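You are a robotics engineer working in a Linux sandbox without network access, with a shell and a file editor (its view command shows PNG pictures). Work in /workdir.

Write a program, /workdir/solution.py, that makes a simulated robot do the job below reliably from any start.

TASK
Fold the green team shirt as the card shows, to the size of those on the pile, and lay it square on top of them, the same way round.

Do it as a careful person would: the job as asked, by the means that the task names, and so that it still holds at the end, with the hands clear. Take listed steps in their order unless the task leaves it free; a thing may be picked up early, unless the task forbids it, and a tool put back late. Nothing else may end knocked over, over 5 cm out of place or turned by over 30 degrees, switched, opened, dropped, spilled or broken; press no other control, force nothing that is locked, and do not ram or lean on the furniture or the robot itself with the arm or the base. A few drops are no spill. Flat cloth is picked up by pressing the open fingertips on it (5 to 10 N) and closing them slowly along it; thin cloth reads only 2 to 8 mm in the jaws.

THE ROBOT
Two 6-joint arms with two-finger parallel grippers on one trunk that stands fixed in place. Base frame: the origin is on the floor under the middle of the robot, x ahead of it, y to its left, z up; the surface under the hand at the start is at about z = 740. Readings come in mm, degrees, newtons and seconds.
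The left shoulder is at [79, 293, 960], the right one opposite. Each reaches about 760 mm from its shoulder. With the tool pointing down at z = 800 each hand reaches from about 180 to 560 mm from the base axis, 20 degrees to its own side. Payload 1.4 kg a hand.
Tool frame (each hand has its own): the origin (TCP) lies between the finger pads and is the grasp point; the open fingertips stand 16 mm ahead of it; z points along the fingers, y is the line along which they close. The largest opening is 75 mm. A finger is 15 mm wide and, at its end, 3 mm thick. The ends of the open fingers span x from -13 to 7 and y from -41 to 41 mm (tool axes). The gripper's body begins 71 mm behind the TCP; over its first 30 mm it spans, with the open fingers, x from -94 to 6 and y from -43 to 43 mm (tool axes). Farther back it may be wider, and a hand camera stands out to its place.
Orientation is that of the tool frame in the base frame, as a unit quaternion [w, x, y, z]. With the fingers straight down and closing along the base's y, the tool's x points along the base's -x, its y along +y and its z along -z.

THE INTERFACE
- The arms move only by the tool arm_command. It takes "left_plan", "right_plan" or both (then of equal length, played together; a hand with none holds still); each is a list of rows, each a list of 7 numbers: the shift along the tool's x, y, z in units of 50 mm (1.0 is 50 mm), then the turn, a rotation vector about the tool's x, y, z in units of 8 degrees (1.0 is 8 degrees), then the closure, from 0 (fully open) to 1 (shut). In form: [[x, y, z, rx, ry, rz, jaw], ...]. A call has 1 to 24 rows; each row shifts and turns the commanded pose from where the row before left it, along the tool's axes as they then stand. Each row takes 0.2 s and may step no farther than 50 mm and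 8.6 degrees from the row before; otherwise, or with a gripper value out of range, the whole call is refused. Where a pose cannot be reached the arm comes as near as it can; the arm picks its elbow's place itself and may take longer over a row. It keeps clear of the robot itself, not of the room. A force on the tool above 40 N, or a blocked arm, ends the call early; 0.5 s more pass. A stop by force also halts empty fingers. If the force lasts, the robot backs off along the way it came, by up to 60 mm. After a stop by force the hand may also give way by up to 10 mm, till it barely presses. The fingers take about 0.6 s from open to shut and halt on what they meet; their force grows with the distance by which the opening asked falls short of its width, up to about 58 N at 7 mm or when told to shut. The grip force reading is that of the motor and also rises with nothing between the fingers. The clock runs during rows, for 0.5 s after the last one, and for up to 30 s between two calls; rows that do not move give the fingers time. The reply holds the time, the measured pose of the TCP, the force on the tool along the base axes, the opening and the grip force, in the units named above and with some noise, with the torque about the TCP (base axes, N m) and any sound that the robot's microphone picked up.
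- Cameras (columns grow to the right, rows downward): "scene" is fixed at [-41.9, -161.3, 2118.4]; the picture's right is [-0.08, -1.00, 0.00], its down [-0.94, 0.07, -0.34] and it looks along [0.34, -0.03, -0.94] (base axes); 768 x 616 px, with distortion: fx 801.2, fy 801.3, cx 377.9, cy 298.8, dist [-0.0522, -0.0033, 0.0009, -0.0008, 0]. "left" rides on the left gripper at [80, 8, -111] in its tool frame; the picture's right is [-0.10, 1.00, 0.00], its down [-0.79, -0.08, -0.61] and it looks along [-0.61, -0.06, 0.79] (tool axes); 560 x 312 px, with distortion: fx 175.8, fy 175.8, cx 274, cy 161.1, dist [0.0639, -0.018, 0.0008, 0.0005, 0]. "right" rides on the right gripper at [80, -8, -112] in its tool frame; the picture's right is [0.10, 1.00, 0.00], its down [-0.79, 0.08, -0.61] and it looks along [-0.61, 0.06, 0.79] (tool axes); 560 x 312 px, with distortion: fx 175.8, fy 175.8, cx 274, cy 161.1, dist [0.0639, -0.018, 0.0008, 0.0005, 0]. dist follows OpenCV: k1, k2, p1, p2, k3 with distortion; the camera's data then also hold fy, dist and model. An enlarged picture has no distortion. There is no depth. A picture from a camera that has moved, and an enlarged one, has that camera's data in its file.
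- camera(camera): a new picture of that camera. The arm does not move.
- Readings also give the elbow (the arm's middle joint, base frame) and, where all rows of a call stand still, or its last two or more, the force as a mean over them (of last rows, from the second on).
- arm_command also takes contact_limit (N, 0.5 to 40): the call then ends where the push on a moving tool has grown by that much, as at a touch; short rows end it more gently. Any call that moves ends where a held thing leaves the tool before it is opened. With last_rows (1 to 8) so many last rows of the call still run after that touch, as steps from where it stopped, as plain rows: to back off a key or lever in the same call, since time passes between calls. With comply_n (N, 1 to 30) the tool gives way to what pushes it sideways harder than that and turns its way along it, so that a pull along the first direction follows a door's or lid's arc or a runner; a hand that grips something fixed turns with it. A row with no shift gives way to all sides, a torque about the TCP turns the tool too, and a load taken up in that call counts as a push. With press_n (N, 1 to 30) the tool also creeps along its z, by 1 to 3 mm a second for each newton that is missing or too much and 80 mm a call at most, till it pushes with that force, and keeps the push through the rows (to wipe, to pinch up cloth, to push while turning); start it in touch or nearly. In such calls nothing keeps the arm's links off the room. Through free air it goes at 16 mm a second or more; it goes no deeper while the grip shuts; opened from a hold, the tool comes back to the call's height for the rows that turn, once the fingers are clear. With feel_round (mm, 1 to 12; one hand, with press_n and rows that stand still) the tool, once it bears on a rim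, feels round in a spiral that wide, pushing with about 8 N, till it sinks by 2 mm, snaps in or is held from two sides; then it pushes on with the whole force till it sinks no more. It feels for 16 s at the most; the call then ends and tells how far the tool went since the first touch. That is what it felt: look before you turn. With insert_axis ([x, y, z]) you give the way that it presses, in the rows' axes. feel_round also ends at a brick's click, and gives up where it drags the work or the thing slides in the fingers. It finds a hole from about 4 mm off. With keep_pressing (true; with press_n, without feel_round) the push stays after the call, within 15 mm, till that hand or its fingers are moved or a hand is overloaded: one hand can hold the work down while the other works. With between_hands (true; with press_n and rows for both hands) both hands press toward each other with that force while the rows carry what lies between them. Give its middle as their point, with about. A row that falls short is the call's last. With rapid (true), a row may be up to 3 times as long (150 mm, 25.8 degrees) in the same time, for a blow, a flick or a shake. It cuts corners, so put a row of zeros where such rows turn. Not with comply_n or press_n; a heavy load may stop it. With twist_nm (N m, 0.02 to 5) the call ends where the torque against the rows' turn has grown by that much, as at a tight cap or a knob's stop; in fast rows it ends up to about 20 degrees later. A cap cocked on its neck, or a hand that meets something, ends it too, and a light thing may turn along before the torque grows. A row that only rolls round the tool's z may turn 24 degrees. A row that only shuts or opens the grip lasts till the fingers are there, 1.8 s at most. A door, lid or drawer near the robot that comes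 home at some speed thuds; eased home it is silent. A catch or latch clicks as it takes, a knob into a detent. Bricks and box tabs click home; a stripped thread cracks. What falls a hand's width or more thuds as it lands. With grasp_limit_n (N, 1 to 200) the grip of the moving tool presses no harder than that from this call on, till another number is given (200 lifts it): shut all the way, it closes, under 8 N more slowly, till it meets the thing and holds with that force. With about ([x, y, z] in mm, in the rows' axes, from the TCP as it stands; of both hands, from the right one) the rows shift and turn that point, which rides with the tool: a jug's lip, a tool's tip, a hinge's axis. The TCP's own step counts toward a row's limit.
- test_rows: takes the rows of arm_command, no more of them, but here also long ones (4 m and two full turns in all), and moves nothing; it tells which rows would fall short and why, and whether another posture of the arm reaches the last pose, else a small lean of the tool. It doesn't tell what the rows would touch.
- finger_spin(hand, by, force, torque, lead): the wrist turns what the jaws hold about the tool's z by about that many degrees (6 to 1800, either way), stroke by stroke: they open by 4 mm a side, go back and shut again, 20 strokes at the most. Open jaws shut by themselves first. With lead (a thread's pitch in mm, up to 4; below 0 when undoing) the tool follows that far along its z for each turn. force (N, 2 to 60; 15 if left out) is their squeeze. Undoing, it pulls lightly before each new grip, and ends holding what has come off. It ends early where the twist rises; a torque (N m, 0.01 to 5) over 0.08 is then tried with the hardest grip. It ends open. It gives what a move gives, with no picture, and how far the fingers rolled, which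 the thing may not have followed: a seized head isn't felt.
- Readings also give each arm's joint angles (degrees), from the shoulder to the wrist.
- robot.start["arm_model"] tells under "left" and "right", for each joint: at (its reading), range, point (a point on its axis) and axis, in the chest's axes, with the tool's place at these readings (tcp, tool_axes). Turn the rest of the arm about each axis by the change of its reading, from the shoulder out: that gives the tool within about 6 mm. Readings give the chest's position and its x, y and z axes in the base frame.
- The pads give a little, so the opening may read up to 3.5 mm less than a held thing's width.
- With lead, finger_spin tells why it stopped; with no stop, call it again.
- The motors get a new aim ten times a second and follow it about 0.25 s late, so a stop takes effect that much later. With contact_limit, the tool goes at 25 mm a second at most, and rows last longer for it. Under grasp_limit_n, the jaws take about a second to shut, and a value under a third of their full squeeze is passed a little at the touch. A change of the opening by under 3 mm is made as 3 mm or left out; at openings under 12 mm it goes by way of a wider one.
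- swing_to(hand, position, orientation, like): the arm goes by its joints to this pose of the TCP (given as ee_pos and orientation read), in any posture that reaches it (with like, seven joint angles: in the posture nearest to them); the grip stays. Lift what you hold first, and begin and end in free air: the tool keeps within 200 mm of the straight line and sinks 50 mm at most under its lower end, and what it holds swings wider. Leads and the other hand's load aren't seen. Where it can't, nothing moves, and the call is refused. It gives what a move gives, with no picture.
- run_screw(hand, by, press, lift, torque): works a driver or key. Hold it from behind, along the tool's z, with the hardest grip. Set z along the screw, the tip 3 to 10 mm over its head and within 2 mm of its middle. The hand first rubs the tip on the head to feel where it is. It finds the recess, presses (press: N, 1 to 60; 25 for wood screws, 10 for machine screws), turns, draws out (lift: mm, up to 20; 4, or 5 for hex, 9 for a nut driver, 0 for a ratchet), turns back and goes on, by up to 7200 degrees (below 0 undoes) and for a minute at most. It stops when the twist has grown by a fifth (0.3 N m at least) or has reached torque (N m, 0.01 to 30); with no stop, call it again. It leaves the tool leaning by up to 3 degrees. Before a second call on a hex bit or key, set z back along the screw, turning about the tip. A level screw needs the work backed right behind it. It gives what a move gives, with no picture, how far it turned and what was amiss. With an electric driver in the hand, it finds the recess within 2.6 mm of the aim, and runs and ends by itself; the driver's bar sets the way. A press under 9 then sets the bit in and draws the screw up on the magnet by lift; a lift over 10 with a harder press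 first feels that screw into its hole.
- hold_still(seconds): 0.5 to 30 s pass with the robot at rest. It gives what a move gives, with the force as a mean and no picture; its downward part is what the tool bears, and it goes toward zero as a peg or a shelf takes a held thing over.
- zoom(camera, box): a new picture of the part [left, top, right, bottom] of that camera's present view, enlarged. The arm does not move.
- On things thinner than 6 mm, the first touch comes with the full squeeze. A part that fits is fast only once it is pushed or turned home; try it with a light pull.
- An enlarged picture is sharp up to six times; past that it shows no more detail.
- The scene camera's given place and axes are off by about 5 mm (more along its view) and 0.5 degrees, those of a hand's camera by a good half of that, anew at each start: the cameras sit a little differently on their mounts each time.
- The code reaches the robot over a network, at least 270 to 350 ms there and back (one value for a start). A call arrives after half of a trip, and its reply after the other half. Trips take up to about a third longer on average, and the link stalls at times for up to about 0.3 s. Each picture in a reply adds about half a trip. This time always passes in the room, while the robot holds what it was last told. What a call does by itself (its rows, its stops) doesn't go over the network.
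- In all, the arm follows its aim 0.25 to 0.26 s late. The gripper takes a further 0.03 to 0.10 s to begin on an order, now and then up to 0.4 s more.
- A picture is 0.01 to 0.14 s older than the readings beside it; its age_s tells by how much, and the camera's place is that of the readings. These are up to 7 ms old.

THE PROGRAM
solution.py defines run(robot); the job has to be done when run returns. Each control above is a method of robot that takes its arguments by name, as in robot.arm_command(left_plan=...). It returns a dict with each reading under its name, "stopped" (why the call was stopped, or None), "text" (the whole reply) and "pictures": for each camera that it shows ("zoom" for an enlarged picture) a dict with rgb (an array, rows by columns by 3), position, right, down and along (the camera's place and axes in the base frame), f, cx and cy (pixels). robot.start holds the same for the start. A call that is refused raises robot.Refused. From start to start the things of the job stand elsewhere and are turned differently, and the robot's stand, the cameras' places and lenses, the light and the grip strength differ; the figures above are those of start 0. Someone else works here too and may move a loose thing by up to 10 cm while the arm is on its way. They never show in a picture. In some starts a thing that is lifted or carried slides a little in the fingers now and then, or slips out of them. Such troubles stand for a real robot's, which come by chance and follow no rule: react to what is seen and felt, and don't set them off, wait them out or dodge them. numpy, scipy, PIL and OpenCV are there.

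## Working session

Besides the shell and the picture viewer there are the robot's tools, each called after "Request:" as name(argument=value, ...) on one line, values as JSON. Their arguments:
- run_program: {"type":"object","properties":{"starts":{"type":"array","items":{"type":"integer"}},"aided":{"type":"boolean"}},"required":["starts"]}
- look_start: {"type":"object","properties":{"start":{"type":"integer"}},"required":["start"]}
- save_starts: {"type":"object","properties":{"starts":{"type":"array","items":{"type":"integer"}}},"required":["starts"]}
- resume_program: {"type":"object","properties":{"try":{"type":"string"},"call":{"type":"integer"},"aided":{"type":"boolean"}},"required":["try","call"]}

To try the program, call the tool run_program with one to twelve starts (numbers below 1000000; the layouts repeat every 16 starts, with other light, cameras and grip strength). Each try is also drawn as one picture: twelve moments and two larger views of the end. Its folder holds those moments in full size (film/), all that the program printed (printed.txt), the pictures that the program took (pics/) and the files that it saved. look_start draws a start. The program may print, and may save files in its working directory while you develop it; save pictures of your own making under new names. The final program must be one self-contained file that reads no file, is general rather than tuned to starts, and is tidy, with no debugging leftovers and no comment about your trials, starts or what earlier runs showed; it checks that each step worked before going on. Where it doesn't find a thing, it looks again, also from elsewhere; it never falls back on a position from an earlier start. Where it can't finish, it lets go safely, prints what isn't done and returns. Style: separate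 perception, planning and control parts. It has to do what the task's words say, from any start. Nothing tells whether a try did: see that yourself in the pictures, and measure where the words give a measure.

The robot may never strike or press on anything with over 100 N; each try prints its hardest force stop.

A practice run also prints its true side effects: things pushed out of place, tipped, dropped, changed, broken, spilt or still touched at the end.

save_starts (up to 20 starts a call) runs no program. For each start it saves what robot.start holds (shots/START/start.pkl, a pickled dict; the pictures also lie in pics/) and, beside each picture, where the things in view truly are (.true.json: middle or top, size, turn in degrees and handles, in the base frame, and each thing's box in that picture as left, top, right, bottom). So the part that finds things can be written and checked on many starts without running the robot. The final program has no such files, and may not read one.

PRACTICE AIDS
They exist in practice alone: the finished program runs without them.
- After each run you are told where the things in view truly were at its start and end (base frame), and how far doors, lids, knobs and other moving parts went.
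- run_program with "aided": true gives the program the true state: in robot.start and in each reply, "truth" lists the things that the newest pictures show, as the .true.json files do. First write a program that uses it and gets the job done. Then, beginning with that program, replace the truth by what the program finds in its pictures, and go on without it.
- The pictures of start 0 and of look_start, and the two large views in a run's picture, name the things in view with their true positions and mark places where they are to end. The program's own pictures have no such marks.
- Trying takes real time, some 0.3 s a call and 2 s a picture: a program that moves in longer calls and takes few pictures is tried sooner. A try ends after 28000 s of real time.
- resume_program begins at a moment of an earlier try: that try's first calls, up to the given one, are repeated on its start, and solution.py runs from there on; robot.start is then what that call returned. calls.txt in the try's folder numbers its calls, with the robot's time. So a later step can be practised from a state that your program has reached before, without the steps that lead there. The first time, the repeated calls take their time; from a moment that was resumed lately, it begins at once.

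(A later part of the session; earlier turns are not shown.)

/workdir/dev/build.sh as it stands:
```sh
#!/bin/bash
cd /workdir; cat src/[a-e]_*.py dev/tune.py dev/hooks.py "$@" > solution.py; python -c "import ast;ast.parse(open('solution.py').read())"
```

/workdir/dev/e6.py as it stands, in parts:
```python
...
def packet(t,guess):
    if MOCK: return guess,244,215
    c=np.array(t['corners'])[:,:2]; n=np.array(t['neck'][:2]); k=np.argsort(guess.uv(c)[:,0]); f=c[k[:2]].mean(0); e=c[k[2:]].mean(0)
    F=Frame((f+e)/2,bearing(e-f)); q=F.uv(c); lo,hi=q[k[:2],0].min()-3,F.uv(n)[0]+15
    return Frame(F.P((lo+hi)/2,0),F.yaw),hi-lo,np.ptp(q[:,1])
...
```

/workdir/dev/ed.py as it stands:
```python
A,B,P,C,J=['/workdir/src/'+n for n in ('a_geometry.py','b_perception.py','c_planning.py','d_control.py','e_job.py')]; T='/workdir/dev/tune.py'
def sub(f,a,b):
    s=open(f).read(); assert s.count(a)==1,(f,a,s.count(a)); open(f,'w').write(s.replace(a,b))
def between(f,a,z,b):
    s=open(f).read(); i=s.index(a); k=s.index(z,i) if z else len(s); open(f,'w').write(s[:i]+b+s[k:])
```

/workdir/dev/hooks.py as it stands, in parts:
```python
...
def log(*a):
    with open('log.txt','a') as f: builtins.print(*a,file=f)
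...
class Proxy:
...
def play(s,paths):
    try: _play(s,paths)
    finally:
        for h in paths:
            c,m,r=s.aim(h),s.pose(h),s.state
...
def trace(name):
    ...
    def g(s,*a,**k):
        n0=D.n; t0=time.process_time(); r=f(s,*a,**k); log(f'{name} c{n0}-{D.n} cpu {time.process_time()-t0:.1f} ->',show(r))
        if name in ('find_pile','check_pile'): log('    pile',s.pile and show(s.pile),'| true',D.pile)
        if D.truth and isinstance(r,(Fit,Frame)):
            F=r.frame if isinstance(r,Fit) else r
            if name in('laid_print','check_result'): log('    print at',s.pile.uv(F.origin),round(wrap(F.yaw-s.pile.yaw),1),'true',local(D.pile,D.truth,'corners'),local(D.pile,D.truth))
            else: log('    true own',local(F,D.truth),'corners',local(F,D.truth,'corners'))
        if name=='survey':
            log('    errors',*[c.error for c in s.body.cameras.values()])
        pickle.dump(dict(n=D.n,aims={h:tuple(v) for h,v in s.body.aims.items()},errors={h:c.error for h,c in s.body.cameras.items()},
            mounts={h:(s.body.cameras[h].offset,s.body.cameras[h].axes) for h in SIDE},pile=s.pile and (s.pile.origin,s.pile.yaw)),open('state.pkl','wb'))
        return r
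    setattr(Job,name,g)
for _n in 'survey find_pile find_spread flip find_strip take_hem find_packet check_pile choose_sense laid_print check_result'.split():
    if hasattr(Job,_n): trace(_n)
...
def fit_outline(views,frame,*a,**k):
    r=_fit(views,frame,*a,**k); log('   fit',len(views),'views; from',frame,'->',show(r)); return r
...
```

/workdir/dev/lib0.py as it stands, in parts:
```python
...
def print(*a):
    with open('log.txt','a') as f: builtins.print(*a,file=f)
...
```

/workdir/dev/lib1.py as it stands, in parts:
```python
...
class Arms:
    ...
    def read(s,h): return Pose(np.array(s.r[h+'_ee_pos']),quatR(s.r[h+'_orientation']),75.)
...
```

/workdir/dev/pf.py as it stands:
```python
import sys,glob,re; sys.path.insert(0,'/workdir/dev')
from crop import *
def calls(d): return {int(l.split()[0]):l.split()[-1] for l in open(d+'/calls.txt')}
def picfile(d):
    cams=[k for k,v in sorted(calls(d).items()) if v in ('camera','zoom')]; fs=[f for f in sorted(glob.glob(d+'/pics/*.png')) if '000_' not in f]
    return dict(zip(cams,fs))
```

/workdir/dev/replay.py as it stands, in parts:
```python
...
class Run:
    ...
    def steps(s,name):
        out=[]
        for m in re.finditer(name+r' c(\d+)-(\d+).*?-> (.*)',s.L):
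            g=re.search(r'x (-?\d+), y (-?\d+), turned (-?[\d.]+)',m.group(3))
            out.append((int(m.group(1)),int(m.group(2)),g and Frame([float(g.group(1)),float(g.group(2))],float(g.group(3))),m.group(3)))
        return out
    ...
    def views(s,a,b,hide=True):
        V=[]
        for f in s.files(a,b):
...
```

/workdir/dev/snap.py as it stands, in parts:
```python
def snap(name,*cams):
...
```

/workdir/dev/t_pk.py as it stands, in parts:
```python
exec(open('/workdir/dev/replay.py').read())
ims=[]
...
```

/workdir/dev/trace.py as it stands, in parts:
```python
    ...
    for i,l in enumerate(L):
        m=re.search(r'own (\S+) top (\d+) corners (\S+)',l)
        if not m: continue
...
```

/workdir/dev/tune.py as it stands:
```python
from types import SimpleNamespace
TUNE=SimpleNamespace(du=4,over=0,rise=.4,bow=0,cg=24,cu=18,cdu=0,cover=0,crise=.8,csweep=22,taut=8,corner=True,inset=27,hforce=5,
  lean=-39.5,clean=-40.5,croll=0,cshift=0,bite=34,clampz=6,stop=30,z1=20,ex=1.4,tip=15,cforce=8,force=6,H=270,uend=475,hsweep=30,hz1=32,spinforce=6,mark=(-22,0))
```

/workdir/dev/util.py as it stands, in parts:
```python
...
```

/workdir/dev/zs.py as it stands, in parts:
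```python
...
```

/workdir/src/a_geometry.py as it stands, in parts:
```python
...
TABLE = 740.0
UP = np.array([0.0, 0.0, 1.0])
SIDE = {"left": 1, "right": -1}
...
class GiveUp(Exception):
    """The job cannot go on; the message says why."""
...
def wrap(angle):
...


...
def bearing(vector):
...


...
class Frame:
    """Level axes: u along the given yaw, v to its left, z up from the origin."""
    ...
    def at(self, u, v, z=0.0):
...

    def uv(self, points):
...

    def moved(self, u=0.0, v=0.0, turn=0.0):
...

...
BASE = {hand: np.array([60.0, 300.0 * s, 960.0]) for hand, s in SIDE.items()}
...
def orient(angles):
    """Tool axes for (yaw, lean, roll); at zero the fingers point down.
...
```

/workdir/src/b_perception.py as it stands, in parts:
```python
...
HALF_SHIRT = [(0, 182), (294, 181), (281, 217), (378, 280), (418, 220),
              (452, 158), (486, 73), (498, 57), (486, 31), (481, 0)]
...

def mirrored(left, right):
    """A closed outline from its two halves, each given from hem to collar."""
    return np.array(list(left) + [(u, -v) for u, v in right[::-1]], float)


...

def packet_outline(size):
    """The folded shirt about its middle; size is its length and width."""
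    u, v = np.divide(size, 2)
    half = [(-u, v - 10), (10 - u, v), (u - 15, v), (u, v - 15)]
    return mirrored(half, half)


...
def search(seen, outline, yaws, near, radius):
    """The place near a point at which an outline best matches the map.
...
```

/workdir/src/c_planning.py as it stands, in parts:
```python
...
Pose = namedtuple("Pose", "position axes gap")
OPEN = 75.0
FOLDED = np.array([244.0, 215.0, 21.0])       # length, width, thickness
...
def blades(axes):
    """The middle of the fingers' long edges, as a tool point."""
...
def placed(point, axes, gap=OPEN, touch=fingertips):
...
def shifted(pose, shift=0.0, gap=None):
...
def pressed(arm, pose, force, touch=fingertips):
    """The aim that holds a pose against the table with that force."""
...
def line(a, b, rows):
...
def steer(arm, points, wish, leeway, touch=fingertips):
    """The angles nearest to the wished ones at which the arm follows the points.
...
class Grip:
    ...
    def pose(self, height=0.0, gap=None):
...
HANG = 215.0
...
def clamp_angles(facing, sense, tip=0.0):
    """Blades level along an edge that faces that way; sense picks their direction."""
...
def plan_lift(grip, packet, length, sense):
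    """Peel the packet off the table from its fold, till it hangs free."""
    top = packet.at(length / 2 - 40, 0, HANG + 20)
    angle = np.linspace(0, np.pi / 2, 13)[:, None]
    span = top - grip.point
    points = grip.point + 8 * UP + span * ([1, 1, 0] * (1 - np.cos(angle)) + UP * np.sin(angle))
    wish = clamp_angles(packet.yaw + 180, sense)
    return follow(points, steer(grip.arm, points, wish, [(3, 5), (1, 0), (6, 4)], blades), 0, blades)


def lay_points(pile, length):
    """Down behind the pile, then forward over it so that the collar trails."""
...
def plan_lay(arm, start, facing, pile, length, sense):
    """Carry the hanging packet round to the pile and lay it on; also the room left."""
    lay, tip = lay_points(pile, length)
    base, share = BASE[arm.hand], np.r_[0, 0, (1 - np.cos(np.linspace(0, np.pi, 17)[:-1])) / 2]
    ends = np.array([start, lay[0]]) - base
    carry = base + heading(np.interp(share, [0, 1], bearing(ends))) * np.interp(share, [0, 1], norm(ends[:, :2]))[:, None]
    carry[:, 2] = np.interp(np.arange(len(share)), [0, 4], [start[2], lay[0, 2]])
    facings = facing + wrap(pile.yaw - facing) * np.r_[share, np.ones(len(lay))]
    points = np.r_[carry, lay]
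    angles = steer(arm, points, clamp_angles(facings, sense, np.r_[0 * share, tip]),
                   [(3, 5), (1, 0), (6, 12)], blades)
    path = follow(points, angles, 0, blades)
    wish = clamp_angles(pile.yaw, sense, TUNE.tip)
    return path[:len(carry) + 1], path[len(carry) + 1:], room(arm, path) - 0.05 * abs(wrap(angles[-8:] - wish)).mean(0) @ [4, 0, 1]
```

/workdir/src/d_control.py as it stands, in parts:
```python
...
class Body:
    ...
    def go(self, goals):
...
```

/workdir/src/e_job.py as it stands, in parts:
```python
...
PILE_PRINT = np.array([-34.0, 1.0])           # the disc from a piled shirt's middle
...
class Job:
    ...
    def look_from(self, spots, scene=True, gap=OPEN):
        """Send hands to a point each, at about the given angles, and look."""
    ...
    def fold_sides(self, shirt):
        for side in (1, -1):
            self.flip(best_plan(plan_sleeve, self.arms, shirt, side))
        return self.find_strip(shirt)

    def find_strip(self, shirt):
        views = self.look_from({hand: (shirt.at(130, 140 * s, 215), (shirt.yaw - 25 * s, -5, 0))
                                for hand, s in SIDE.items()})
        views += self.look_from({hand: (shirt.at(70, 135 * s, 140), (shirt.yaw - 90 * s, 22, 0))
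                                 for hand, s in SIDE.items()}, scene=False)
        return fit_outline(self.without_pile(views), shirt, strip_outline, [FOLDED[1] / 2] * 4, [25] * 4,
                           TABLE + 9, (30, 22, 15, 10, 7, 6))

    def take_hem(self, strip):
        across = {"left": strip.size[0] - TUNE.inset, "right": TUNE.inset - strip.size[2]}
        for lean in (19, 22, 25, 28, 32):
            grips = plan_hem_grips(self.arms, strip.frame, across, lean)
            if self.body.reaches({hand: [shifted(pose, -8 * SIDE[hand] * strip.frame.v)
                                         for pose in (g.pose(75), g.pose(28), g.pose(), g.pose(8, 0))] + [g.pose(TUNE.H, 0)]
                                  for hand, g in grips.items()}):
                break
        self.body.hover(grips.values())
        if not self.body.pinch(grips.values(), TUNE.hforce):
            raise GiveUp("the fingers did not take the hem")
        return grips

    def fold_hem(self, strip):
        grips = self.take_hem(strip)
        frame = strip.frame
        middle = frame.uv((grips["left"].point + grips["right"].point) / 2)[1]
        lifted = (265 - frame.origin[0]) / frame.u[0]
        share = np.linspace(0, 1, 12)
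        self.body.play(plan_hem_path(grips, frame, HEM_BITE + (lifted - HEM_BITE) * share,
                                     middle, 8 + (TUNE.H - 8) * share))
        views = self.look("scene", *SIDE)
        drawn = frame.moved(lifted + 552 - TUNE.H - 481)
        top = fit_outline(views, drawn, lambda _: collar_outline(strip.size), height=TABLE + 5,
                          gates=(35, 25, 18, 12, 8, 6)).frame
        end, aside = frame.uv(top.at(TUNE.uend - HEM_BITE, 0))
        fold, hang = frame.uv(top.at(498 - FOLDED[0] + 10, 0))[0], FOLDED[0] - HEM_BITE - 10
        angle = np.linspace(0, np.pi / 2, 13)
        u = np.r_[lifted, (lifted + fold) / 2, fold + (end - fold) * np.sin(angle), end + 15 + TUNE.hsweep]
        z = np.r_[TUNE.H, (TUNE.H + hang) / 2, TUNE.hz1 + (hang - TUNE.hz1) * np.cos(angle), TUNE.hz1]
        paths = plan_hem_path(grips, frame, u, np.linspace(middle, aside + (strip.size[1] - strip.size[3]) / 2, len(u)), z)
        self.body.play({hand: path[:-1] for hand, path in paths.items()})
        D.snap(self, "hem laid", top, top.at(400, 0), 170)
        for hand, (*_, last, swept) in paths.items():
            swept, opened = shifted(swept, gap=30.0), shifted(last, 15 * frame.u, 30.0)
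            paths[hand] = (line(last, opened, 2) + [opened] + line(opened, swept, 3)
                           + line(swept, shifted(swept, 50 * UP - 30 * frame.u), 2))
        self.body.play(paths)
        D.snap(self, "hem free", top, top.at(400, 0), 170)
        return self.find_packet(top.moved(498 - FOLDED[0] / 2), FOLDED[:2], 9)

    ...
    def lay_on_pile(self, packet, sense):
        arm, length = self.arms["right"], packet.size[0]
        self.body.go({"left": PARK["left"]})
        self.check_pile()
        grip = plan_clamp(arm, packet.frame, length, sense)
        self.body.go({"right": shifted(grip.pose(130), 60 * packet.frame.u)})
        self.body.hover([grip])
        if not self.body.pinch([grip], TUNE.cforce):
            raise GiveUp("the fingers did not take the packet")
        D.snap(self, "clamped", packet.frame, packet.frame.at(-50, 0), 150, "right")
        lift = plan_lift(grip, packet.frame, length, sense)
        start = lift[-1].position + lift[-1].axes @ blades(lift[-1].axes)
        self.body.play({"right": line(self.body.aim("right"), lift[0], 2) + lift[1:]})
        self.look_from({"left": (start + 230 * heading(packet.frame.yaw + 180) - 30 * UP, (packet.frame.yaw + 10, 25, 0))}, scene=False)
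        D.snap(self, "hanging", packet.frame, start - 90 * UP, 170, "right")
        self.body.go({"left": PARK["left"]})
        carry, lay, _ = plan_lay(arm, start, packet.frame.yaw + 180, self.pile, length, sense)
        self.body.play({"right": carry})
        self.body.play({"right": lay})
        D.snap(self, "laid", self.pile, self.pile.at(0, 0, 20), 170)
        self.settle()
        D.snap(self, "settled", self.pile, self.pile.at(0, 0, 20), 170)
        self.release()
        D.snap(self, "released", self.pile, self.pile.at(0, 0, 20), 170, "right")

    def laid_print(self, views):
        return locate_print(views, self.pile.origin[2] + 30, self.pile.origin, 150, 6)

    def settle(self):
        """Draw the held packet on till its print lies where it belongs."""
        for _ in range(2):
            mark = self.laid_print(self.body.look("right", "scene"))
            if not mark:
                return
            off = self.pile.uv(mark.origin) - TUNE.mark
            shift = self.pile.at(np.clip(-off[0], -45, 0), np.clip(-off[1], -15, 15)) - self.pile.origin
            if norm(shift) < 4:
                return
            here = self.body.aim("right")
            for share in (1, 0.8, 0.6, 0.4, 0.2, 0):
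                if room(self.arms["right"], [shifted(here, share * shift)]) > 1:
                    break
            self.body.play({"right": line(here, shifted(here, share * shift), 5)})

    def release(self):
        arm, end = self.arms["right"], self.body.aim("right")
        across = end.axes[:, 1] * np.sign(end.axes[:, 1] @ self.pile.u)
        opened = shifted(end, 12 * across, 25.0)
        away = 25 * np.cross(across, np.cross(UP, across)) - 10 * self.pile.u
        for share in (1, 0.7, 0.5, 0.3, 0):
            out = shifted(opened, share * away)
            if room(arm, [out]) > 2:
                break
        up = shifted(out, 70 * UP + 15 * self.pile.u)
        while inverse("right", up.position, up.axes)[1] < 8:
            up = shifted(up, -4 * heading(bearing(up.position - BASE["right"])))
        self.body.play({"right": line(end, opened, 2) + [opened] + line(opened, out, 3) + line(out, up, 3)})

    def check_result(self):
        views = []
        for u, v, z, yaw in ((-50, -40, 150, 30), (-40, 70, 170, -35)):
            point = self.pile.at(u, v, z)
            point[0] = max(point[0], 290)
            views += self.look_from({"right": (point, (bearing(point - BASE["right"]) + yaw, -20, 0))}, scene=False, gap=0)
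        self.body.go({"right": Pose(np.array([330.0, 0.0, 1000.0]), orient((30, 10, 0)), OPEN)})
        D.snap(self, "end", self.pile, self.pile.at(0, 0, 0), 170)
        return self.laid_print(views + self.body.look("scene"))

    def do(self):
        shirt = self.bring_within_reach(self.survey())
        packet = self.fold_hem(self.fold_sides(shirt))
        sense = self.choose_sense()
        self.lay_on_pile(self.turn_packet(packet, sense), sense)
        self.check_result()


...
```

```bash
cd /workdir && cat > /tmp/e.py <<'E'
exec(open('/workdir/dev/ed.py').read())
between(B,'def mirrored','def packet_outline','''def mirrored(half):
    """A closed outline from its left half, given from hem to collar."""
    return np.array(list(half) + [(u, -v) for u, v in half[::-1] if v], float)


def spread_outline(_size=()):
    return mirrored(HALF_SHIRT)


def strip_outline(size):
    """The shirt with its sides in; size is its width at hem and shoulders."""
    hem, shoulder = np.divide(size, 2)
    top = np.interp(shoulder, [73, 158], [486, 452])
    return mirrored([(0, hem), (280, (hem + 2 * shoulder) / 3), (top, shoulder)] + HALF_SHIRT[6:])


def collar_outline(size):
    """The top end of that strip, which stays on the table as the hem rises."""
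    outline = strip_outline(size)[1:-1]
    outline[[0, -1], 0] = 385
    return outline


''')
sub(B,'''    half = [(-u, v - 10), (10 - u, v), (u - 15, v), (u, v - 15)]
    return mirrored(half, half)''','''    return mirrored([(-u, v - 10), (10 - u, v), (u - 15, v), (u, v - 15)])''')
sub(J,"[FOLDED[1] / 2] * 4, [25] * 4,","[FOLDED[1]] * 2, [30] * 2,")
sub(J,'''across = {"left": strip.size[0] - TUNE.inset, "right": TUNE.inset - strip.size[2]}''','''across = {hand: side * (strip.size[0] / 2 - TUNE.inset) for hand, side in SIDE.items()}''')
sub(J,''' + [g.pose(TUNE.H, 0)]''','')
sub(J,"aside + (strip.size[1] - strip.size[3]) / 2","aside + TUNE.aside")
E
python /tmp/e.py; cat > /tmp/v4.py <<'E'
exec(open('/workdir/dev/replay.py').read())
def fr(s): g=re.search(r'x (-?\d+), y (-?\d+), turned (-?[\d.]+)',s); return Frame([float(g.group(1)),float(g.group(2))],float(g.group(3)))
for k in (176,177,179,180,181,182,184,186,188,190,191):
    r=Run(f'runs/014_start{k}'); a,b,F,_=r.steps('find_strip')[0]; i=r.L.index('find_strip'); 
    sh=fr(re.findall(r'fit .*from (.*?) ->',r.L[:i])[-1]); co=np.array(eval(re.search(r'corners (\S+)',r.L[i:]).group(1)))
    W=F.at(co[:,0],co[:,1]); s=fit_outline(r.views(a,b),sh,strip_outline,[215]*2,[30]*2,TABLE+9,(30,22,15,10,7,6))
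    q=s.frame.uv(W).round().astype(int); print(k,s.size,'hem',sorted(q[q[:,0]<100].tolist(),key=lambda p:p[1]),'sh',sorted(q[:4][q[:4,0]>100].tolist(),key=lambda p:p[1]),'neck',q[4])
    m=re.search(r'fit 3 views; from (.*?) -> (.*)\n.*\n.*\n  snap hem laid c(\d+) own \S+ top \d+ corners (\S+)',r.L[i:]); c=int(m.group(3)); T=fr(m.group(2)); co=np.array(eval(m.group(4))); W=T.at(co[:,0],co[:,1])
    lifted=(265-s.frame.origin[0])/s.frame.u[0]; drawn=s.frame.moved(lifted+552-270-481)
    V=r.views(c-5,c-1); t=fit_outline(V,drawn,lambda _:collar_outline(s.size),height=TABLE+5,gates=(35,25,18,12,8,6))
    q=t.frame.uv(W).round().astype(int); print('      top',len(V),drawn.uv(t.frame.at(480,0)).round(),'yaw %.1f'%wrap(t.frame.yaw-drawn.yaw),t.doubt,t.support,'fold',sorted(q[q[:,0]<330].tolist(),key=lambda p:p[1]),'neck',q[4])
E
python /tmp/v4.py
```

```text
176 [207.3 203.1] hem [[4, -100], [4, 106]] sh [[467, -107], [475, 100]] neck [481   4]
      top 3 [477. -13.] yaw 0.3 [0.4 3.3 0.4] [37  9  9 13 19 16  8  6  9 35  0] fold [[266, -99], [270, 107]] neck [489   3]
177 [224.4 191.3] hem [[1, -108], [1, 112]] sh [[468, -94], [473, 98]] neck [476   3]
      top 3 [471.  -5.] yaw 0.4 [0.5 3.5 0.5] [33  7  6 12 15 15 15  7  5 34  0] fold [[261, -98], [263, 106]] neck [484   5]
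179 [222.8 207.6] hem [[-4, -103], [-7, 117]] sh [[456, -102], [463, 109]] neck [470  14]
      top 3 [472. -11.] yaw 1.0 [0.5 3.3 0.4] [33 12  9 13 15 17 15  5  7 31  0] fold [[259, -105], [262, 107]] neck [479  10]
180 [212.5 202.7] hem [[6, -102], [6, 112]] sh [[468, -107], [473, 109]] neck [483   6]
      top 3 [483.   7.] yaw 2.5 [0.9 3.2 0.4] [34 11  7 12 17 18 12  7 10 20  0] fold [[263, -98], [266, 108]] neck [488   4]
181 [208.9 197.9] hem [[3, -105], [1, 102]] sh [[467, -108], [474, 92]] neck [478  -3]
      top 3 [466.  -3.] yaw 2.5 [0.4 3.5 0.4] [15  4  6 10 12 16 15 11 11 18  0] fold [[259, -106], [263, 99]] neck [486  -3]
182 [232.4 209.7] hem [[5, -114], [4, 116]] sh [[467, -112], [470, 106]] neck [480   2]
      top 3 [463.   1.] yaw 1.9 [0.5 3.2 0.4] [33 10  9 13 15 16 13  8  9 34  0] fold [[269, -113], [273, 100]] neck [490   1]
184 [220.3 206.6] hem [[6, -108], [5, 110]] sh [[465, -110], [476, 101]] neck [481   5]
      top 3 [481.  -3.] yaw 0.9 [0.5 3.4 0.4] [31  9  9 13 16 16 15  5  7 27  0] fold [[269, -111], [271, 105]] neck [490   3]
186 [232.2 214.1] hem [[13, -115], [13, 112]] sh [[474, -118], [480, 102]] neck [489  -3]
      top 3 [479.  -2.] yaw 1.5 [1.  3.2 0.4] [28 12  7 13 15 16 15  6  8 31  0] fold [[281, -118], [277, 105]] neck [498  -3]
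188 [222.2 204.4] hem [[-2, -111], [-7, 111]] sh [[453, -109], [465, 106]] neck [471  11]
      top 3 [478.   3.] yaw 2.8 [0.5 3.5 0.4] [33  9  7 14 16 17 15  7  8 23  0] fold [[250, -113], [260, 112]] neck [479   7]
190 [225.1 188.3] hem [[10, -115], [8, 103]] sh [[469, -113], [482, 86]] neck [483  -9]
      top 3 [473.  -8.] yaw 1.3 [0.8 3.4 0.4] [36 10 10 13 17 17 15  6  6 32  0] fold [[271, -107], [270, 95]] neck [491  -4]
191 [224.2 206.2] hem [[21, -114], [16, 111]] sh [[472, -116], [490, 102]] neck [493   7]
      top 3 [456.  -7.] yaw 2.2 [0.4 3.6 0.5] [31 10  6 11 16 16 11  6  7 24  0] fold [[280, -115], [288, 111]] neck [505   7]
```

```bash
cd /workdir && cat > /tmp/e.py <<'E'
exec(open('/workdir/dev/ed.py').read())
between(J,'        self.look_from({"left": (start + 230','    def laid_print','''        D.snap(self, "hanging", Frame(start, packet.frame.yaw + 180), start - 90 * UP, 170)
        carry, lay, _ = plan_lay(arm, start, packet.frame.yaw + 180, self.pile, length, sense)
        self.body.play({"right": carry})
        D.snap(self, "carried", self.pile, self.pile.at(140, 0, 130), 170)
        self.body.play({"right": lay[:9]})
        D.snap(self, "half", self.pile, self.pile.at(40, 0, 50), 170, "right")
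        self.body.play({"right": lay[9:]})
        D.snap(self, "laid", self.pile, self.pile.at(0, 0, 20), 170, "right")
        self.release()

''')
between(J,'    def settle','    def release','')
between(J,'    def check_result','    def do','''    def find_laid(self):
        """The frame of the shirt that now lies on the pile, from its print."""
        views = []
        for u, v, z, yaw in ((-90, 0, 160, 0), (-60, -30, 150, 30), (-60, 70, 170, -35)):
            point = self.pile.at(u, v, z)
            point[0] = max(point[0], 290)
            views += self.look_from({"right": (point, (bearing(point - BASE["right"]) + yaw, -15, 0))},
                                    scene=not views)
            mark = self.laid_print(views[:1] + views[2:]) and self.laid_print(views)
            if mark:
                D.snap(self, "seen", self.pile, self.pile.at(0, 0, 20), 170)
                return mark.moved(*-PILE_PRINT)
        raise GiveUp("the chest print does not show on top of the pile")

    def nudge(self, laid, goal, sense):
        """Lay the flat of the fingers on the shirt and shift it till it lies at goal."""
        arm = self.arms["right"]
        point = laid.at(TUNE.padu, 0, TUNE.padz - 30)
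        wanted = np.r_[(goal.at(TUNE.padu, 0) - point)[:2], wrap(goal.yaw - laid.yaw)]
        angles, = steer(arm, point, clamp_angles(laid.yaw + wanted[2] / 2, sense), [(3, 8), (1, 0), (4, 18)], blades)

        def pad(move, force=TUNE.padforce):
            pose = placed(point + np.r_[move[:2], 0], orient(angles + [move[2], 0, 0]), TUNE.padgap, blades)
            return pressed(arm, pose, force, blades)

        def reached():
            pose = self.body.pose("right")
            return np.r_[(pose.position + pose.axes @ blades(pose.axes))[:2], bearing(pose.axes[:, 1])]

        aim = gone = np.zeros(3)
        above = shifted(pad(aim, 0), 60 * UP)
        self.body.go({"right": above})
        self.body.play({"right": line(above, pad(aim, 0), 4) + line(pad(aim, 0), pad(aim), 2)})
        origin = reached()
        for _ in range(5):
            aim = aim + wanted - gone
            self.body.play({"right": line(self.body.aim("right"), pad(aim), 3)})
            gone = reached() - origin
            gone[2] = wrap(gone[2])
            log("    nudge", wanted, aim, gone)
            if np.all(abs(wanted - gone) < [2.5, 2.5, 1.5]):
                break
        free = pad(gone, 0)
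        self.body.play({"right": line(self.body.aim("right"), pad(gone), 2) + line(pad(gone), free, 2)
                        + line(free, shifted(free, 60 * UP), 3)})

    def square_up(self, sense):
        for attempt in range(TUNE.nudges + 1):
            laid = self.find_laid()
            if attempt == TUNE.nudges or attempt and np.all(abs(np.r_[self.pile.uv(laid.origin), wrap(laid.yaw - self.pile.yaw)]) < [6, 6, 3]):
                break
            self.nudge(laid, self.pile, sense)
        self.body.go({"right": Pose(np.array([330.0, 0.0, 1000.0]), orient((30, 10, 0)), OPEN)})
        D.snap(self, "end", self.pile, self.pile.at(0, 0, 0), 170)

''')
sub(J,"        self.check_result()\n","        self.square_up(sense)\n")
sub('/workdir/dev/hooks.py',"laid_print check_result'.split()","find_laid'.split()")
sub('/workdir/dev/hooks.py',"in('laid_print','check_result')","in('find_laid',)")
E
python /tmp/e.py; cat > dev/tune.py <<'E'
from types import SimpleNamespace
TUNE=SimpleNamespace(du=4,over=0,rise=.4,bow=0,taut=10,inset=27,hforce=5,aside=6,
  lean=-39.5,clean=-41,croll=0,cshift=0,bite=51,clampz=6,stop=35,z1=20,ex=1.4,tip=15,cforce=13,force=6,H=270,uend=463,hsweep=30,hz1=32,spinforce=6,
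  padu=10,padz=18,padforce=4,padgap=75.,nudges=2)
E
cat > dev/x2.py <<'E'
PLAN={0:(0,1.4,4),1:(10,1.4,4),2:(10,1.4,4),4:(20,1.4,4),5:(10,2,7),7:(0,2,7),8:(20,2,7),9:(10,2,2),10:(0,1.4,2),11:(10,1.4,4),13:(20,1.4,2),14:(0,2,4)}
_v=PLAN.get(START%16,PLAN[0]); TUNE.__dict__.update(zip('cshift ex padforce'.split(),_v)); log('VARIANT',_v)
E
grep -n "cshift" src/c_planning.py; dev/build.sh dev/x2.py; timeout 550 python dev/sim.py 0 1 2 4 5 7 8 9 10 11 13 14 15 | tail; grep -E "====|!!|Traceback|Error" /tmp/dry/log.txt | uniq -c | head -60
```

```text
244:    point = packet.at(TUNE.bite - length / 2, -sense * TUNE.cshift, TUNE.clampz)
      1 ==== start 0
      1 ==== start 1
      1 ==== start 2
      1    !!margin right [ 314. -499.  910.] -2
      1    !!margin right [ 319. -497.  933.] -6
      1    !!margin right [ 317. -499.  933.] -5
      1    !!margin right [ 317. -504.  935.] -3
      1    !!margin right [ 317. -509.  937.] -1
      1    !!margin right [ 424. -461.  903.] 0
      1    !!margin right [ 436. -451.  895.] -1
      1    !!margin right [ 411. -463.  895.] -1
      1    !!margin right [ 424. -461.  903.] 0
      1    !!margin right [ 436. -451.  895.] -1
      1    !!margin right [ 411. -463.  895.] -1
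      1 ==== start 4
      1 ==== start 5
      1 ==== start 7
      1 ==== start 8
      1 ==== start 9
      1 ==== start 10
      1 ==== start 11
      1 ==== start 13
      1 ==== start 14
      1 ==== start 15
      2    !!margin right [ 389. -392.  896.] -1
```

```bash
cd /workdir && cat > /tmp/e.py <<'E'
exec(open('/workdir/dev/ed.py').read())
sub(P,"top = packet.at(length / 2 - 40, 0, HANG + 20)","top = packet.at(length / 2 - 40, -sense * TUNE.cshift, HANG + 20)")
sub(P,"lay, tip = lay_points(pile, length)","lay, tip = lay_points(pile.moved(0, sense * TUNE.cshift), length)")
E
python /tmp/e.py; dev/build.sh dev/x2.py; timeout 550 python dev/sim.py 2 11 15 6 7 13 | tail; grep -E "====|choose_sense" /tmp/dry/log.txt | cut -c1-60;  grep -E -A14 "====|snap hanging" /tmp/dry/log.txt | grep -A14 "snap hanging" | grep "room=" | sed 's/.*right//; s/err.*//' | head -60
```

```text
==== start 2
choose_sense c66-66 cpu 0.1 -> -1
==== start 11
choose_sense c66-66 cpu 0.1 -> 1
==== start 15
choose_sense c66-66 cpu 0.1 -> -1
==== start 6
choose_sense c60-60 cpu 0.1 -> 1
==== start 7
choose_sense c66-66 cpu 0.1 -> 1
==== start 13
choose_sense c66-66 cpu 0.1 -> 1
 n=19 room=9 at=[ 531. -424. 1051.] [-84. -40.  60.] 
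 n=9 room=8 at=[ 439. -460.  937.] [-84. -40.  43.] 
 n=9 room=8 at=[ 316. -508.  837.] [-81. -40.  33.] 
 n=9 room=-7 at=[ 319. -507.  931.] [-81. -40.  33.] 
 n=8 room=-5 at=[ 328. -550.  978.] [-43.   3.   0.] 
 n=19 room=8 at=[ 518. -535. 1052.] [106. -40. -54.] 
 n=9 room=8 at=[ 429. -583.  931.] [109. -40. -67.] 
 n=9 room=2 at=[ 320. -644.  827.] [118. -40. -75.] 
 n=9 room=2 at=[ 332. -638.  909.] [118. -40. -75.] 
 n=22 room=8 at=[ 312. -603.  978.] [-70.   3.   8.] 
 n=21 room=7 at=[ 416. -591.  889.] [ 94. -40. -52.] 
 n=6 room=7 at=[ 403. -583.  801.] [ 90. -34. -47.] 
 n=3 room=5 at=[ 379. -597.  801.] [ 90. -34. -47.] 
 n=19 room=8 at=[ 496. -372. 1056.] [-91. -40.  36.] 
 n=9 room=9 at=[ 395. -393.  941.] [-85. -40.  19.] 
 n=9 room=8 at=[ 261. -419.  839.] [-79. -40.  15.] 
 n=9 room=3 at=[ 271. -417.  936.] [-79. -40.  15.] 
 n=8 room=3 at=[ 289. -468.  978.] [-36.  -3.   0.] 
 n=8 room=-1 at=[ 389. -392.  896.] [-79. -40.   0.] 
 n=6 room=2 at=[ 389. -395.  823.] [-78. -38.  -0.] 
 n=3 room=12 at=[ 361. -403.  823.] [-78. -38.   0.] 
 n=19 room=9 at=[ 551. -527. 1059.] [ 92. -40. -12.] 
 n=9 room=10 at=[ 448. -525.  941.] [ 89. -40.  -7.] 
 n=9 room=8 at=[ 311. -522.  839.] [ 86. -40. -15.] 
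 n=9 room=10 at=[ 321. -523.  936.] [ 86. -40. -15.] 
 n=18 room=8 at=[ 313. -472.  978.] [-44.  -3.   8.] 
 n=19 room=10 at=[ 444. -523.  896.] [ 89. -40.   0.] 
 n=6 room=14 at=[ 437. -518.  820.] [ 89. -37.   2.] 
 n=3 room=12 at=[ 408. -519.  821.] [ 89. -37.   2.] 
 n=19 room=9 at=[ 450. -349. 1058.] [ 82. -40. -24.] 
 n=9 room=8 at=[ 352. -330.  962.] [ 79. -40.  -7.] 
 n=9 room=11 at=[ 220. -304.  839.] [ 79. -40. -15.] 
 n=9 room=16 at=[ 230. -306.  936.] [ 79. -40. -15.] 
 n=10 room=10 at=[ 289. -254.  978.] [11. -3.  0.] 
 n=11 room=11 at=[ 349. -327.  896.] [ 79. -40.  -0.] 
 n=6 room=23 at=[ 347. -321.  819.] [ 78. -37.   0.] 
 n=3 room=35 at=[ 319. -317.  820.] [ 78. -37.   0.] 
 n=19 room=-5 at=[ 768. -529. 1046.] [106. -40. -72.] 
 n=9 room=0 at=[ 672. -530.  939.] [ 97. -40. -31.] 
 n=9 room=8 at=[ 539. -532.  839.] [ 91. -40. -15.] 
 n=9 room=13 at=[ 549. -532.  936.] [ 91. -40. -15.] 
 n=21 room=10 at=[ 536. -507.  978.] [-53.  15.  24.] 
 n=21 room=6 at=[ 668. -548.  894.] [ 97. -40. -24.] 
 n=6 room=8 at=[ 662. -546.  817.] [ 97. -38. -22.] 
 n=3 room=7 at=[ 632. -548.  818.] [ 97. -38. -22.] 
```

Request:
run_program(starts=[192,193,194,196,197,199,200,201,202,203,205,206], aided=true)

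```text
start 192: the program ran to its end; ended at 212 s after 119 calls; force stops 0; side effects: none; picture: runs/015_start192/film.png
truly, at the start (base frame, mm): green team shirt middle [499.0, 65.0, 742.0], its own corners (two of the hem, then the upper outer ends) [[241.0, -119.0, 742.0], [238.0, 246.0, 743.0], [624.0, 341.0, 743.0], [628.0, -208.0, 743.0]], the middle of its top edge [723.0, 67.0, 742.0], 100% lying open; folded team shirt middle [334.0, -324.0, 792.0], turned -103.0 degrees; folded team shirt middle [335.0, -340.0, 771.0], turned -101.0 degrees; folded team shirt middle [342.0, -333.0, 750.0], turned -104.0 degrees
truly, at the end (base frame, mm): green team shirt middle [317.0, -317.0, 813.0], its own corners (two of the hem, then the upper outer ends) [[462.0, -212.0, 796.0], [393.0, -429.0, 808.0], [354.0, -299.0, 812.0], [343.0, -373.0, 807.0]], the middle of its top edge [438.0, -356.0, 804.0], 30% lying open; folded team shirt middle [334.0, -324.0, 792.0], turned -103.0 degrees; folded team shirt middle [335.0, -339.0, 771.0], turned -101.0 degrees; folded team shirt middle [342.0, -333.0, 750.0], turned -104.0 degrees

start 193: the program ran to its end; ended at 195 s after 112 calls; force stops 0; side effects: none; picture: runs/015_start193/film.png
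truly, at the start (base frame, mm): green team shirt middle [518.0, 131.0, 742.0], its own corners (two of the hem, then the upper outer ends) [[255.0, -47.0, 742.0], [262.0, 318.0, 743.0], [650.0, 403.0, 743.0], [640.0, -146.0, 743.0]], the middle of its top edge [742.0, 127.0, 742.0], 100% lying open; folded team shirt middle [454.0, -311.0, 792.0], turned -87.0 degrees; folded team shirt middle [461.0, -314.0, 771.0], turned -86.0 degrees; folded team shirt middle [465.0, -310.0, 750.0], turned -88.0 degrees
truly, at the end (base frame, mm): green team shirt middle [436.0, -308.0, 814.0], its own corners (two of the hem, then the upper outer ends) [[536.0, -183.0, 773.0], [500.0, -372.0, 812.0], [461.0, -288.0, 811.0], [492.0, -335.0, 813.0]], the middle of its top edge [562.0, -315.0, 804.0], 29% lying open; folded team shirt middle [454.0, -311.0, 792.0], turned -87.0 degrees; folded team shirt middle [461.0, -314.0, 771.0], turned -86.0 degrees; folded team shirt middle [465.0, -310.0, 750.0], turned -88.0 degrees
Not done: the chest print does not show on top of the pile

start 194: the program ran to its end; ended at 184 s after 103 calls; force stops 0; side effects: none; picture: runs/015_start194/film.png
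truly, at the start (base frame, mm): green team shirt middle [453.0, -38.0, 742.0], its own corners (two of the hem, then the upper outer ends) [[177.0, -195.0, 742.0], [212.0, 169.0, 743.0], [606.0, 223.0, 743.0], [553.0, -323.0, 743.0]], the middle of its top edge [676.0, -59.0, 742.0], 100% lying open; folded team shirt middle [411.0, -517.0, 792.0], turned -69.0 degrees; folded team shirt middle [417.0, -522.0, 771.0], turned -68.0 degrees; folded team shirt middle [420.0, -512.0, 750.0], turned -70.0 degrees
truly, at the end (base frame, mm): green team shirt middle [443.0, -571.0, 814.0], its own corners (two of the hem, then the upper outer ends) [[533.0, -469.0, 781.0], [477.0, -599.0, 809.0], [486.0, -538.0, 833.0], [458.0, -620.0, 818.0]], the middle of its top edge [546.0, -605.0, 747.0], 24% lying open; folded team shirt middle [411.0, -517.0, 792.0], turned -69.0 degrees; folded team shirt middle [417.0, -522.0, 771.0], turned -68.0 degrees; folded team shirt middle [420.0, -512.0, 750.0], turned -70.0 degrees; folding card middle [704.0, -594.0, 873.0], turned -88.0 degrees
Not done: a pose was out of reach
", line 1291, in run
    job.body.let_go(SIDE)
    ~~~~~~~~~~~~~~~^^^^^^
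  File "solution.py", line 978, in let_go
    self.play(paths)
    ~~~~~~~~~^^^^^^^
  File "solution.py", line 1326, in play
    try: _play(s,paths)
         ~~~~~^^^^^^^^^
  File "solution.py", line 943, in play
    raise Stopped(self.state["stopped"] or "a pose was out of reach")
<run_path>.Stopped: a pose was out of reach

start 196: the program ran to its end; ended at 208 s after 118 calls; force stops 0; side effects: none; picture: runs/015_start196/film.png
truly, at the start (base frame, mm): green team shirt middle [478.0, 63.0, 742.0], its own corners (two of the hem, then the upper outer ends) [[261.0, -169.0, 742.0], [186.0, 188.0, 743.0], [545.0, 358.0, 743.0], [659.0, -180.0, 743.0]], the middle of its top edge [697.0, 109.0, 742.0], 100% lying open; folded team shirt middle [355.0, -439.0, 792.0], turned -119.0 degrees; folded team shirt middle [354.0, -442.0, 771.0], turned -118.0 degrees; folded team shirt middle [362.0, -440.0, 750.0], turned -121.0 degrees
truly, at the end (base frame, mm): green team shirt middle [333.0, -415.0, 814.0], its own corners (two of the hem, then the upper outer ends) [[466.0, -384.0, 814.0], [381.0, -556.0, 810.0], [370.0, -379.0, 811.0], [346.0, -455.0, 809.0]], the middle of its top edge [460.0, -469.0, 803.0], 30% lying open

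start 197: the program ran to its end; ended at 216 s after 118 calls; force stops 0; side effects: none; picture: runs/015_start197/film.png
truly, at the start (base frame, mm): green team shirt middle [455.0, 145.0, 742.0], its own corners (two of the hem, then the upper outer ends) [[210.0, -57.0, 742.0], [182.0, 307.0, 743.0], [560.0, 428.0, 743.0], [603.0, -119.0, 743.0]], the middle of its top edge [678.0, 162.0, 742.0], 100% lying open; folded team shirt middle [323.0, -308.0, 792.0], turned -100.0 degrees; folded team shirt middle [324.0, -322.0, 771.0], turned -99.0 degrees; folded team shirt middle [331.0, -318.0, 750.0], turned -102.0 degrees
truly, at the end (base frame, mm): green team shirt middle [299.0, -301.0, 815.0], its own corners (two of the hem, then the upper outer ends) [[434.0, -235.0, 819.0], [366.0, -390.0, 809.0], [335.0, -268.0, 814.0], [311.0, -335.0, 812.0]], the middle of its top edge [420.0, -343.0, 804.0], 28% lying open; folded team shirt middle [314.0, -300.0, 792.0], turned -100.0 degrees; folded team shirt middle [316.0, -315.0, 771.0], turned -99.0 degrees; folded team shirt middle [323.0, -311.0, 750.0], turned -102.0 degrees
Not done: the chest print does not show on top of the pile

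start 199: the program ran to its end; ended at 212 s after 122 calls; force stops 0; side effects: none; picture: runs/015_start199/film.png
truly, at the start (base frame, mm): green team shirt middle [459.0, 166.0, 742.0], its own corners (two of the hem, then the upper outer ends) [[170.0, 34.0, 742.0], [237.0, 392.0, 743.0], [634.0, 412.0, 743.0], [533.0, -128.0, 743.0]], the middle of its top edge [679.0, 124.0, 742.0], 100% lying open; folded team shirt middle [320.0, -271.0, 792.0], turned -101.0 degrees; folded team shirt middle [321.0, -286.0, 771.0], turned -100.0 degrees; folded team shirt middle [327.0, -280.0, 750.0], turned -103.0 degrees
truly, at the end (base frame, mm): green team shirt middle [368.0, -207.0, 810.0], its own corners (two of the hem, then the upper outer ends) [[380.0, -107.0, 742.0], [415.0, -174.0, 766.0], [464.0, -230.0, 741.0], [377.0, -260.0, 816.0]], the middle of its top edge [417.0, -181.0, 810.0], 20% lying open; folded team shirt middle [320.0, -271.0, 792.0], turned -101.0 degrees; folded team shirt middle [321.0, -286.0, 771.0], turned -100.0 degrees; folded team shirt middle [327.0, -280.0, 750.0], turned -103.0 degrees
Not done: the chest print does not show on top of the pile

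start 200: the program ran to its end; ended at 169 s after 97 calls; force stops 0; side effects: none; picture: runs/015_start200/film.png
truly, at the start (base frame, mm): green team shirt middle [540.0, 71.0, 742.0], its own corners (two of the hem, then the upper outer ends) [[291.0, -126.0, 742.0], [271.0, 238.0, 743.0], [651.0, 352.0, 743.0], [682.0, -196.0, 743.0]], the middle of its top edge [764.0, 83.0, 742.0], 100% lying open; folded team shirt middle [434.0, -356.0, 792.0], turned -112.0 degrees; folded team shirt middle [433.0, -365.0, 771.0], turned -111.0 degrees; folded team shirt middle [441.0, -359.0, 750.0], turned -113.0 degrees
truly, at the end (base frame, mm): green team shirt middle [496.0, -396.0, 809.0], its own corners (two of the hem, then the upper outer ends) [[543.0, -285.0, 803.0], [512.0, -402.0, 805.0], [541.0, -442.0, 754.0], [585.0, -352.0, 751.0]], the middle of its top edge [582.0, -464.0, 742.0], 29% lying open; folded team shirt middle [434.0, -356.0, 792.0], turned -112.0 degrees; folded team shirt middle [433.0, -365.0, 771.0], turned -111.0 degrees; folded team shirt middle [441.0, -359.0, 750.0], turned -113.0 degrees
Not done: the chest print does not show on top of the pile

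start 201: the program ran to its end; ended at 212 s after 118 calls; force stops 0; side effects: none; picture: runs/015_start201/film.png
truly, at the start (base frame, mm): green team shirt middle [540.0, 155.0, 742.0], its own corners (two of the hem, then the upper outer ends) [[249.0, 27.0, 742.0], [321.0, 385.0, 743.0], [718.0, 400.0, 743.0], [611.0, -139.0, 743.0]], the middle of its top edge [759.0, 112.0, 742.0], 100% lying open; folded team shirt middle [418.0, -345.0, 792.0], turned -89.0 degrees; folded team shirt middle [424.0, -350.0, 771.0], turned -88.0 degrees; folded team shirt middle [426.0, -346.0, 750.0], turned -91.0 degrees
truly, at the end (base frame, mm): green team shirt middle [403.0, -341.0, 812.0], its own corners (two of the hem, then the upper outer ends) [[509.0, -220.0, 763.0], [508.0, -461.0, 819.0], [429.0, -274.0, 813.0], [445.0, -374.0, 807.0]], the middle of its top edge [530.0, -337.0, 804.0], 31% lying open; folded team shirt middle [418.0, -345.0, 792.0], turned -89.0 degrees; folded team shirt middle [424.0, -350.0, 771.0], turned -88.0 degrees; folded team shirt middle [426.0, -346.0, 750.0], turned -91.0 degrees

start 202: the program ran to its end; ended at 181 s after 103 calls; force stops 0; side effects: none; picture: runs/015_start202/film.png
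truly, at the start (base frame, mm): green team shirt middle [519.0, 63.0, 742.0], its own corners (two of the hem, then the upper outer ends) [[314.0, -179.0, 742.0], [221.0, 173.0, 743.0], [571.0, 361.0, 743.0], [712.0, -170.0, 743.0]], the middle of its top edge [735.0, 121.0, 742.0], 100% lying open; folded team shirt middle [361.0, -353.0, 792.0], turned -88.0 degrees; folded team shirt middle [368.0, -358.0, 771.0], turned -87.0 degrees; folded team shirt middle [370.0, -354.0, 750.0], turned -90.0 degrees
truly, at the end (base frame, mm): green team shirt middle [394.0, -289.0, 808.0], its own corners (two of the hem, then the upper outer ends) [[368.0, -158.0, 745.0], [488.0, -267.0, 747.0], [495.0, -303.0, 741.0], [412.0, -305.0, 819.0]], the middle of its top edge [447.0, -254.0, 808.0], 26% lying open; folded team shirt middle [361.0, -353.0, 792.0], turned -88.0 degrees; folded team shirt middle [368.0, -358.0, 771.0], turned -87.0 degrees; folded team shirt middle [370.0, -354.0, 750.0], turned -90.0 degrees
Not done: the chest print does not show on top of the pile

start 203: the program ran to its end; ended at 225 s after 120 calls; force stops 0; side effects: none; picture: runs/015_start203/film.png
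truly, at the start (base frame, mm): green team shirt middle [460.0, -67.0, 742.0], its own corners (two of the hem, then the upper outer ends) [[199.0, -248.0, 742.0], [201.0, 117.0, 743.0], [588.0, 207.0, 743.0], [585.0, -342.0, 743.0]], the middle of its top edge [684.0, -68.0, 742.0], 100% lying open; folded team shirt middle [393.0, -559.0, 792.0], turned -62.0 degrees; folded team shirt middle [399.0, -564.0, 771.0], turned -61.0 degrees; folded team shirt middle [401.0, -556.0, 750.0], turned -64.0 degrees
truly, at the end (base frame, mm): green team shirt middle [384.0, -553.0, 813.0], its own corners (two of the hem, then the upper outer ends) [[409.0, -405.0, 761.0], [517.0, -553.0, 792.0], [363.0, -512.0, 811.0], [386.0, -571.0, 809.0]], the middle of its top edge [489.0, -509.0, 785.0], 29% lying open

start 205: the program ran to its end; ended at 207 s after 119 calls; force stops 0; side effects: none; picture: runs/015_start205/film.png
truly, at the start (base frame, mm): green team shirt middle [489.0, 52.0, 742.0], its own corners (two of the hem, then the upper outer ends) [[249.0, -156.0, 742.0], [212.0, 207.0, 743.0], [587.0, 338.0, 743.0], [643.0, -208.0, 743.0]], the middle of its top edge [712.0, 75.0, 742.0], 100% lying open; folded team shirt middle [319.0, -358.0, 792.0], turned -103.0 degrees; folded team shirt middle [320.0, -373.0, 771.0], turned -102.0 degrees; folded team shirt middle [327.0, -366.0, 750.0], turned -105.0 degrees
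truly, at the end (base frame, mm): green team shirt middle [298.0, -349.0, 812.0], its own corners (two of the hem, then the upper outer ends) [[433.0, -286.0, 813.0], [375.0, -472.0, 816.0], [338.0, -310.0, 811.0], [320.0, -399.0, 808.0]], the middle of its top edge [419.0, -395.0, 804.0], 31% lying open; folded team shirt middle [319.0, -358.0, 792.0], turned -103.0 degrees; folded team shirt middle [320.0, -373.0, 771.0], turned -102.0 degrees; folded team shirt middle [327.0, -366.0, 750.0], turned -105.0 degrees

start 206: the program ran to its end; ended at 207 s after 114 calls; force stops 0; side effects: none; picture: runs/015_start206/film.png
truly, at the start (base frame, mm): green team shirt middle [530.0, 168.0, 742.0], its own corners (two of the hem, then the upper outer ends) [[302.0, -53.0, 742.0], [245.0, 307.0, 743.0], [613.0, 458.0, 743.0], [698.0, -84.0, 743.0]], the middle of its top edge [751.0, 202.0, 742.0], 100% lying open; folded team shirt middle [439.0, -268.0, 792.0], turned -96.0 degrees; folded team shirt middle [441.0, -278.0, 771.0], turned -95.0 degrees; folded team shirt middle [447.0, -275.0, 750.0], turned -97.0 degrees
truly, at the end (base frame, mm): green team shirt middle [419.0, -254.0, 800.0], its own corners (two of the hem, then the upper outer ends) [[355.0, -209.0, 742.0], [446.0, -202.0, 765.0], [556.0, -182.0, 741.0], [436.0, -237.0, 819.0]], the middle of its top edge [416.0, -172.0, 757.0], 27% lying open; folded team shirt middle [446.0, -324.0, 792.0], turned -57.0 degrees; folded team shirt middle [451.0, -329.0, 771.0], turned -56.0 degrees; folded team shirt middle [453.0, -320.0, 750.0], turned -59.0 degrees; folding card middle [732.0, -398.0, 873.0], turned -83.0 degrees
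Not done: the chest print does not show on top of the pile
```

```bash
cd /workdir; python dev/zs.py 015 clamped,hanging,half,laid,seen#0,end 290 192 193 196 197 201 205; cp /tmp/a.png /tmp/b.png; python dev/zs.py 015 hem_free,clamped,hanging,carried,half,laid 290 194 199 200 202 203 206; for k in 192 193 194 196 197 199 200 201 202 203 205 206; do echo == $k $(grep VARIANT runs/015_start$k/log.txt) $(grep -B1 "snap clamped" runs/015_start$k/log.txt | head -1| sed 's/.*room/room/'); done
```

```text
== 192 VARIANT (0, 1.4, 4) room=13 at=[448. 12. 768.] [139. -39. -8.] err=[28.4 25.7 58.4] F=[-1.2, -2.6, 14.8] op=8.8
== 193 VARIANT (10, 1.4, 4) room=13 at=[437. 4. 766.] [131. -38. -10.] err=[27.6 24.3 54.3] F=[1.8, 4.5, 13.5] op=7.3
== 194 VARIANT (10, 1.4, 4) room=8 at=[427. 37. 765.] [-54. -39. 5.] err=[27.8 29.2 55. ] F=[4.5, 2.6, 12.6] op=30.8
== 196 VARIANT (20, 1.4, 4) room=11 at=[435. -22. 768.] [127. -38. -8.] err=[26.4 20.1 54.3] F=[1.9, 3.1, 13.8] op=3.7
== 197 VARIANT (10, 2, 7) room=9 at=[434. 55. 768.] [147. -39. -4.] err=[27.7 28.6 61.2] F=[-0.7, -0.2, 15.0] op=7.8
== 199 VARIANT (0, 2, 7) room=13 at=[444. 98. 772.] [159. -40. -9.] err=[34.4 38.6 73.7] F=[-0.3, -1.4, 16.0] op=23.4
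== 200 VARIANT (20, 2, 7) room=12 at=[464. 37. 771.] [143. -38. -14.] err=[33.6 30.9 69.7] F=[0.8, 0.5, 15.4] op=2.2
== 201 VARIANT (10, 2, 2) room=11 at=[445. 45. 767.] [151. -39. -2.] err=[28.4 29.8 61.3] F=[2.2, 2.6, 14.4] op=7.0
== 202 VARIANT (0, 1.4, 2) room=12 at=[449. 17. 768.] [145. -39. -3.] err=[29.4 27.4 59.4] F=[3.4, 4.0, 11.9] op=30.3
== 203 VARIANT (10, 1.4, 4) room=5 at=[477. -95. 765.] [106. -39. -13.] err=[27.5 11.1 52.8] F=[-2.8, -6.4, 14.6] op=3.7
== 205 VARIANT (20, 1.4, 2) room=8 at=[437. 15. 766.] [140. -38. -2.] err=[26.7 22.3 55.3] F=[1.5, 2.2, 15.1] op=8.2
== 206 VARIANT (0, 2, 4) room=11 at=[450. 77. 770.] [156. -39. -4.] err=[31. 40.6 70. ] F=[0.8, 3.3, 15.2] op=22.8
```

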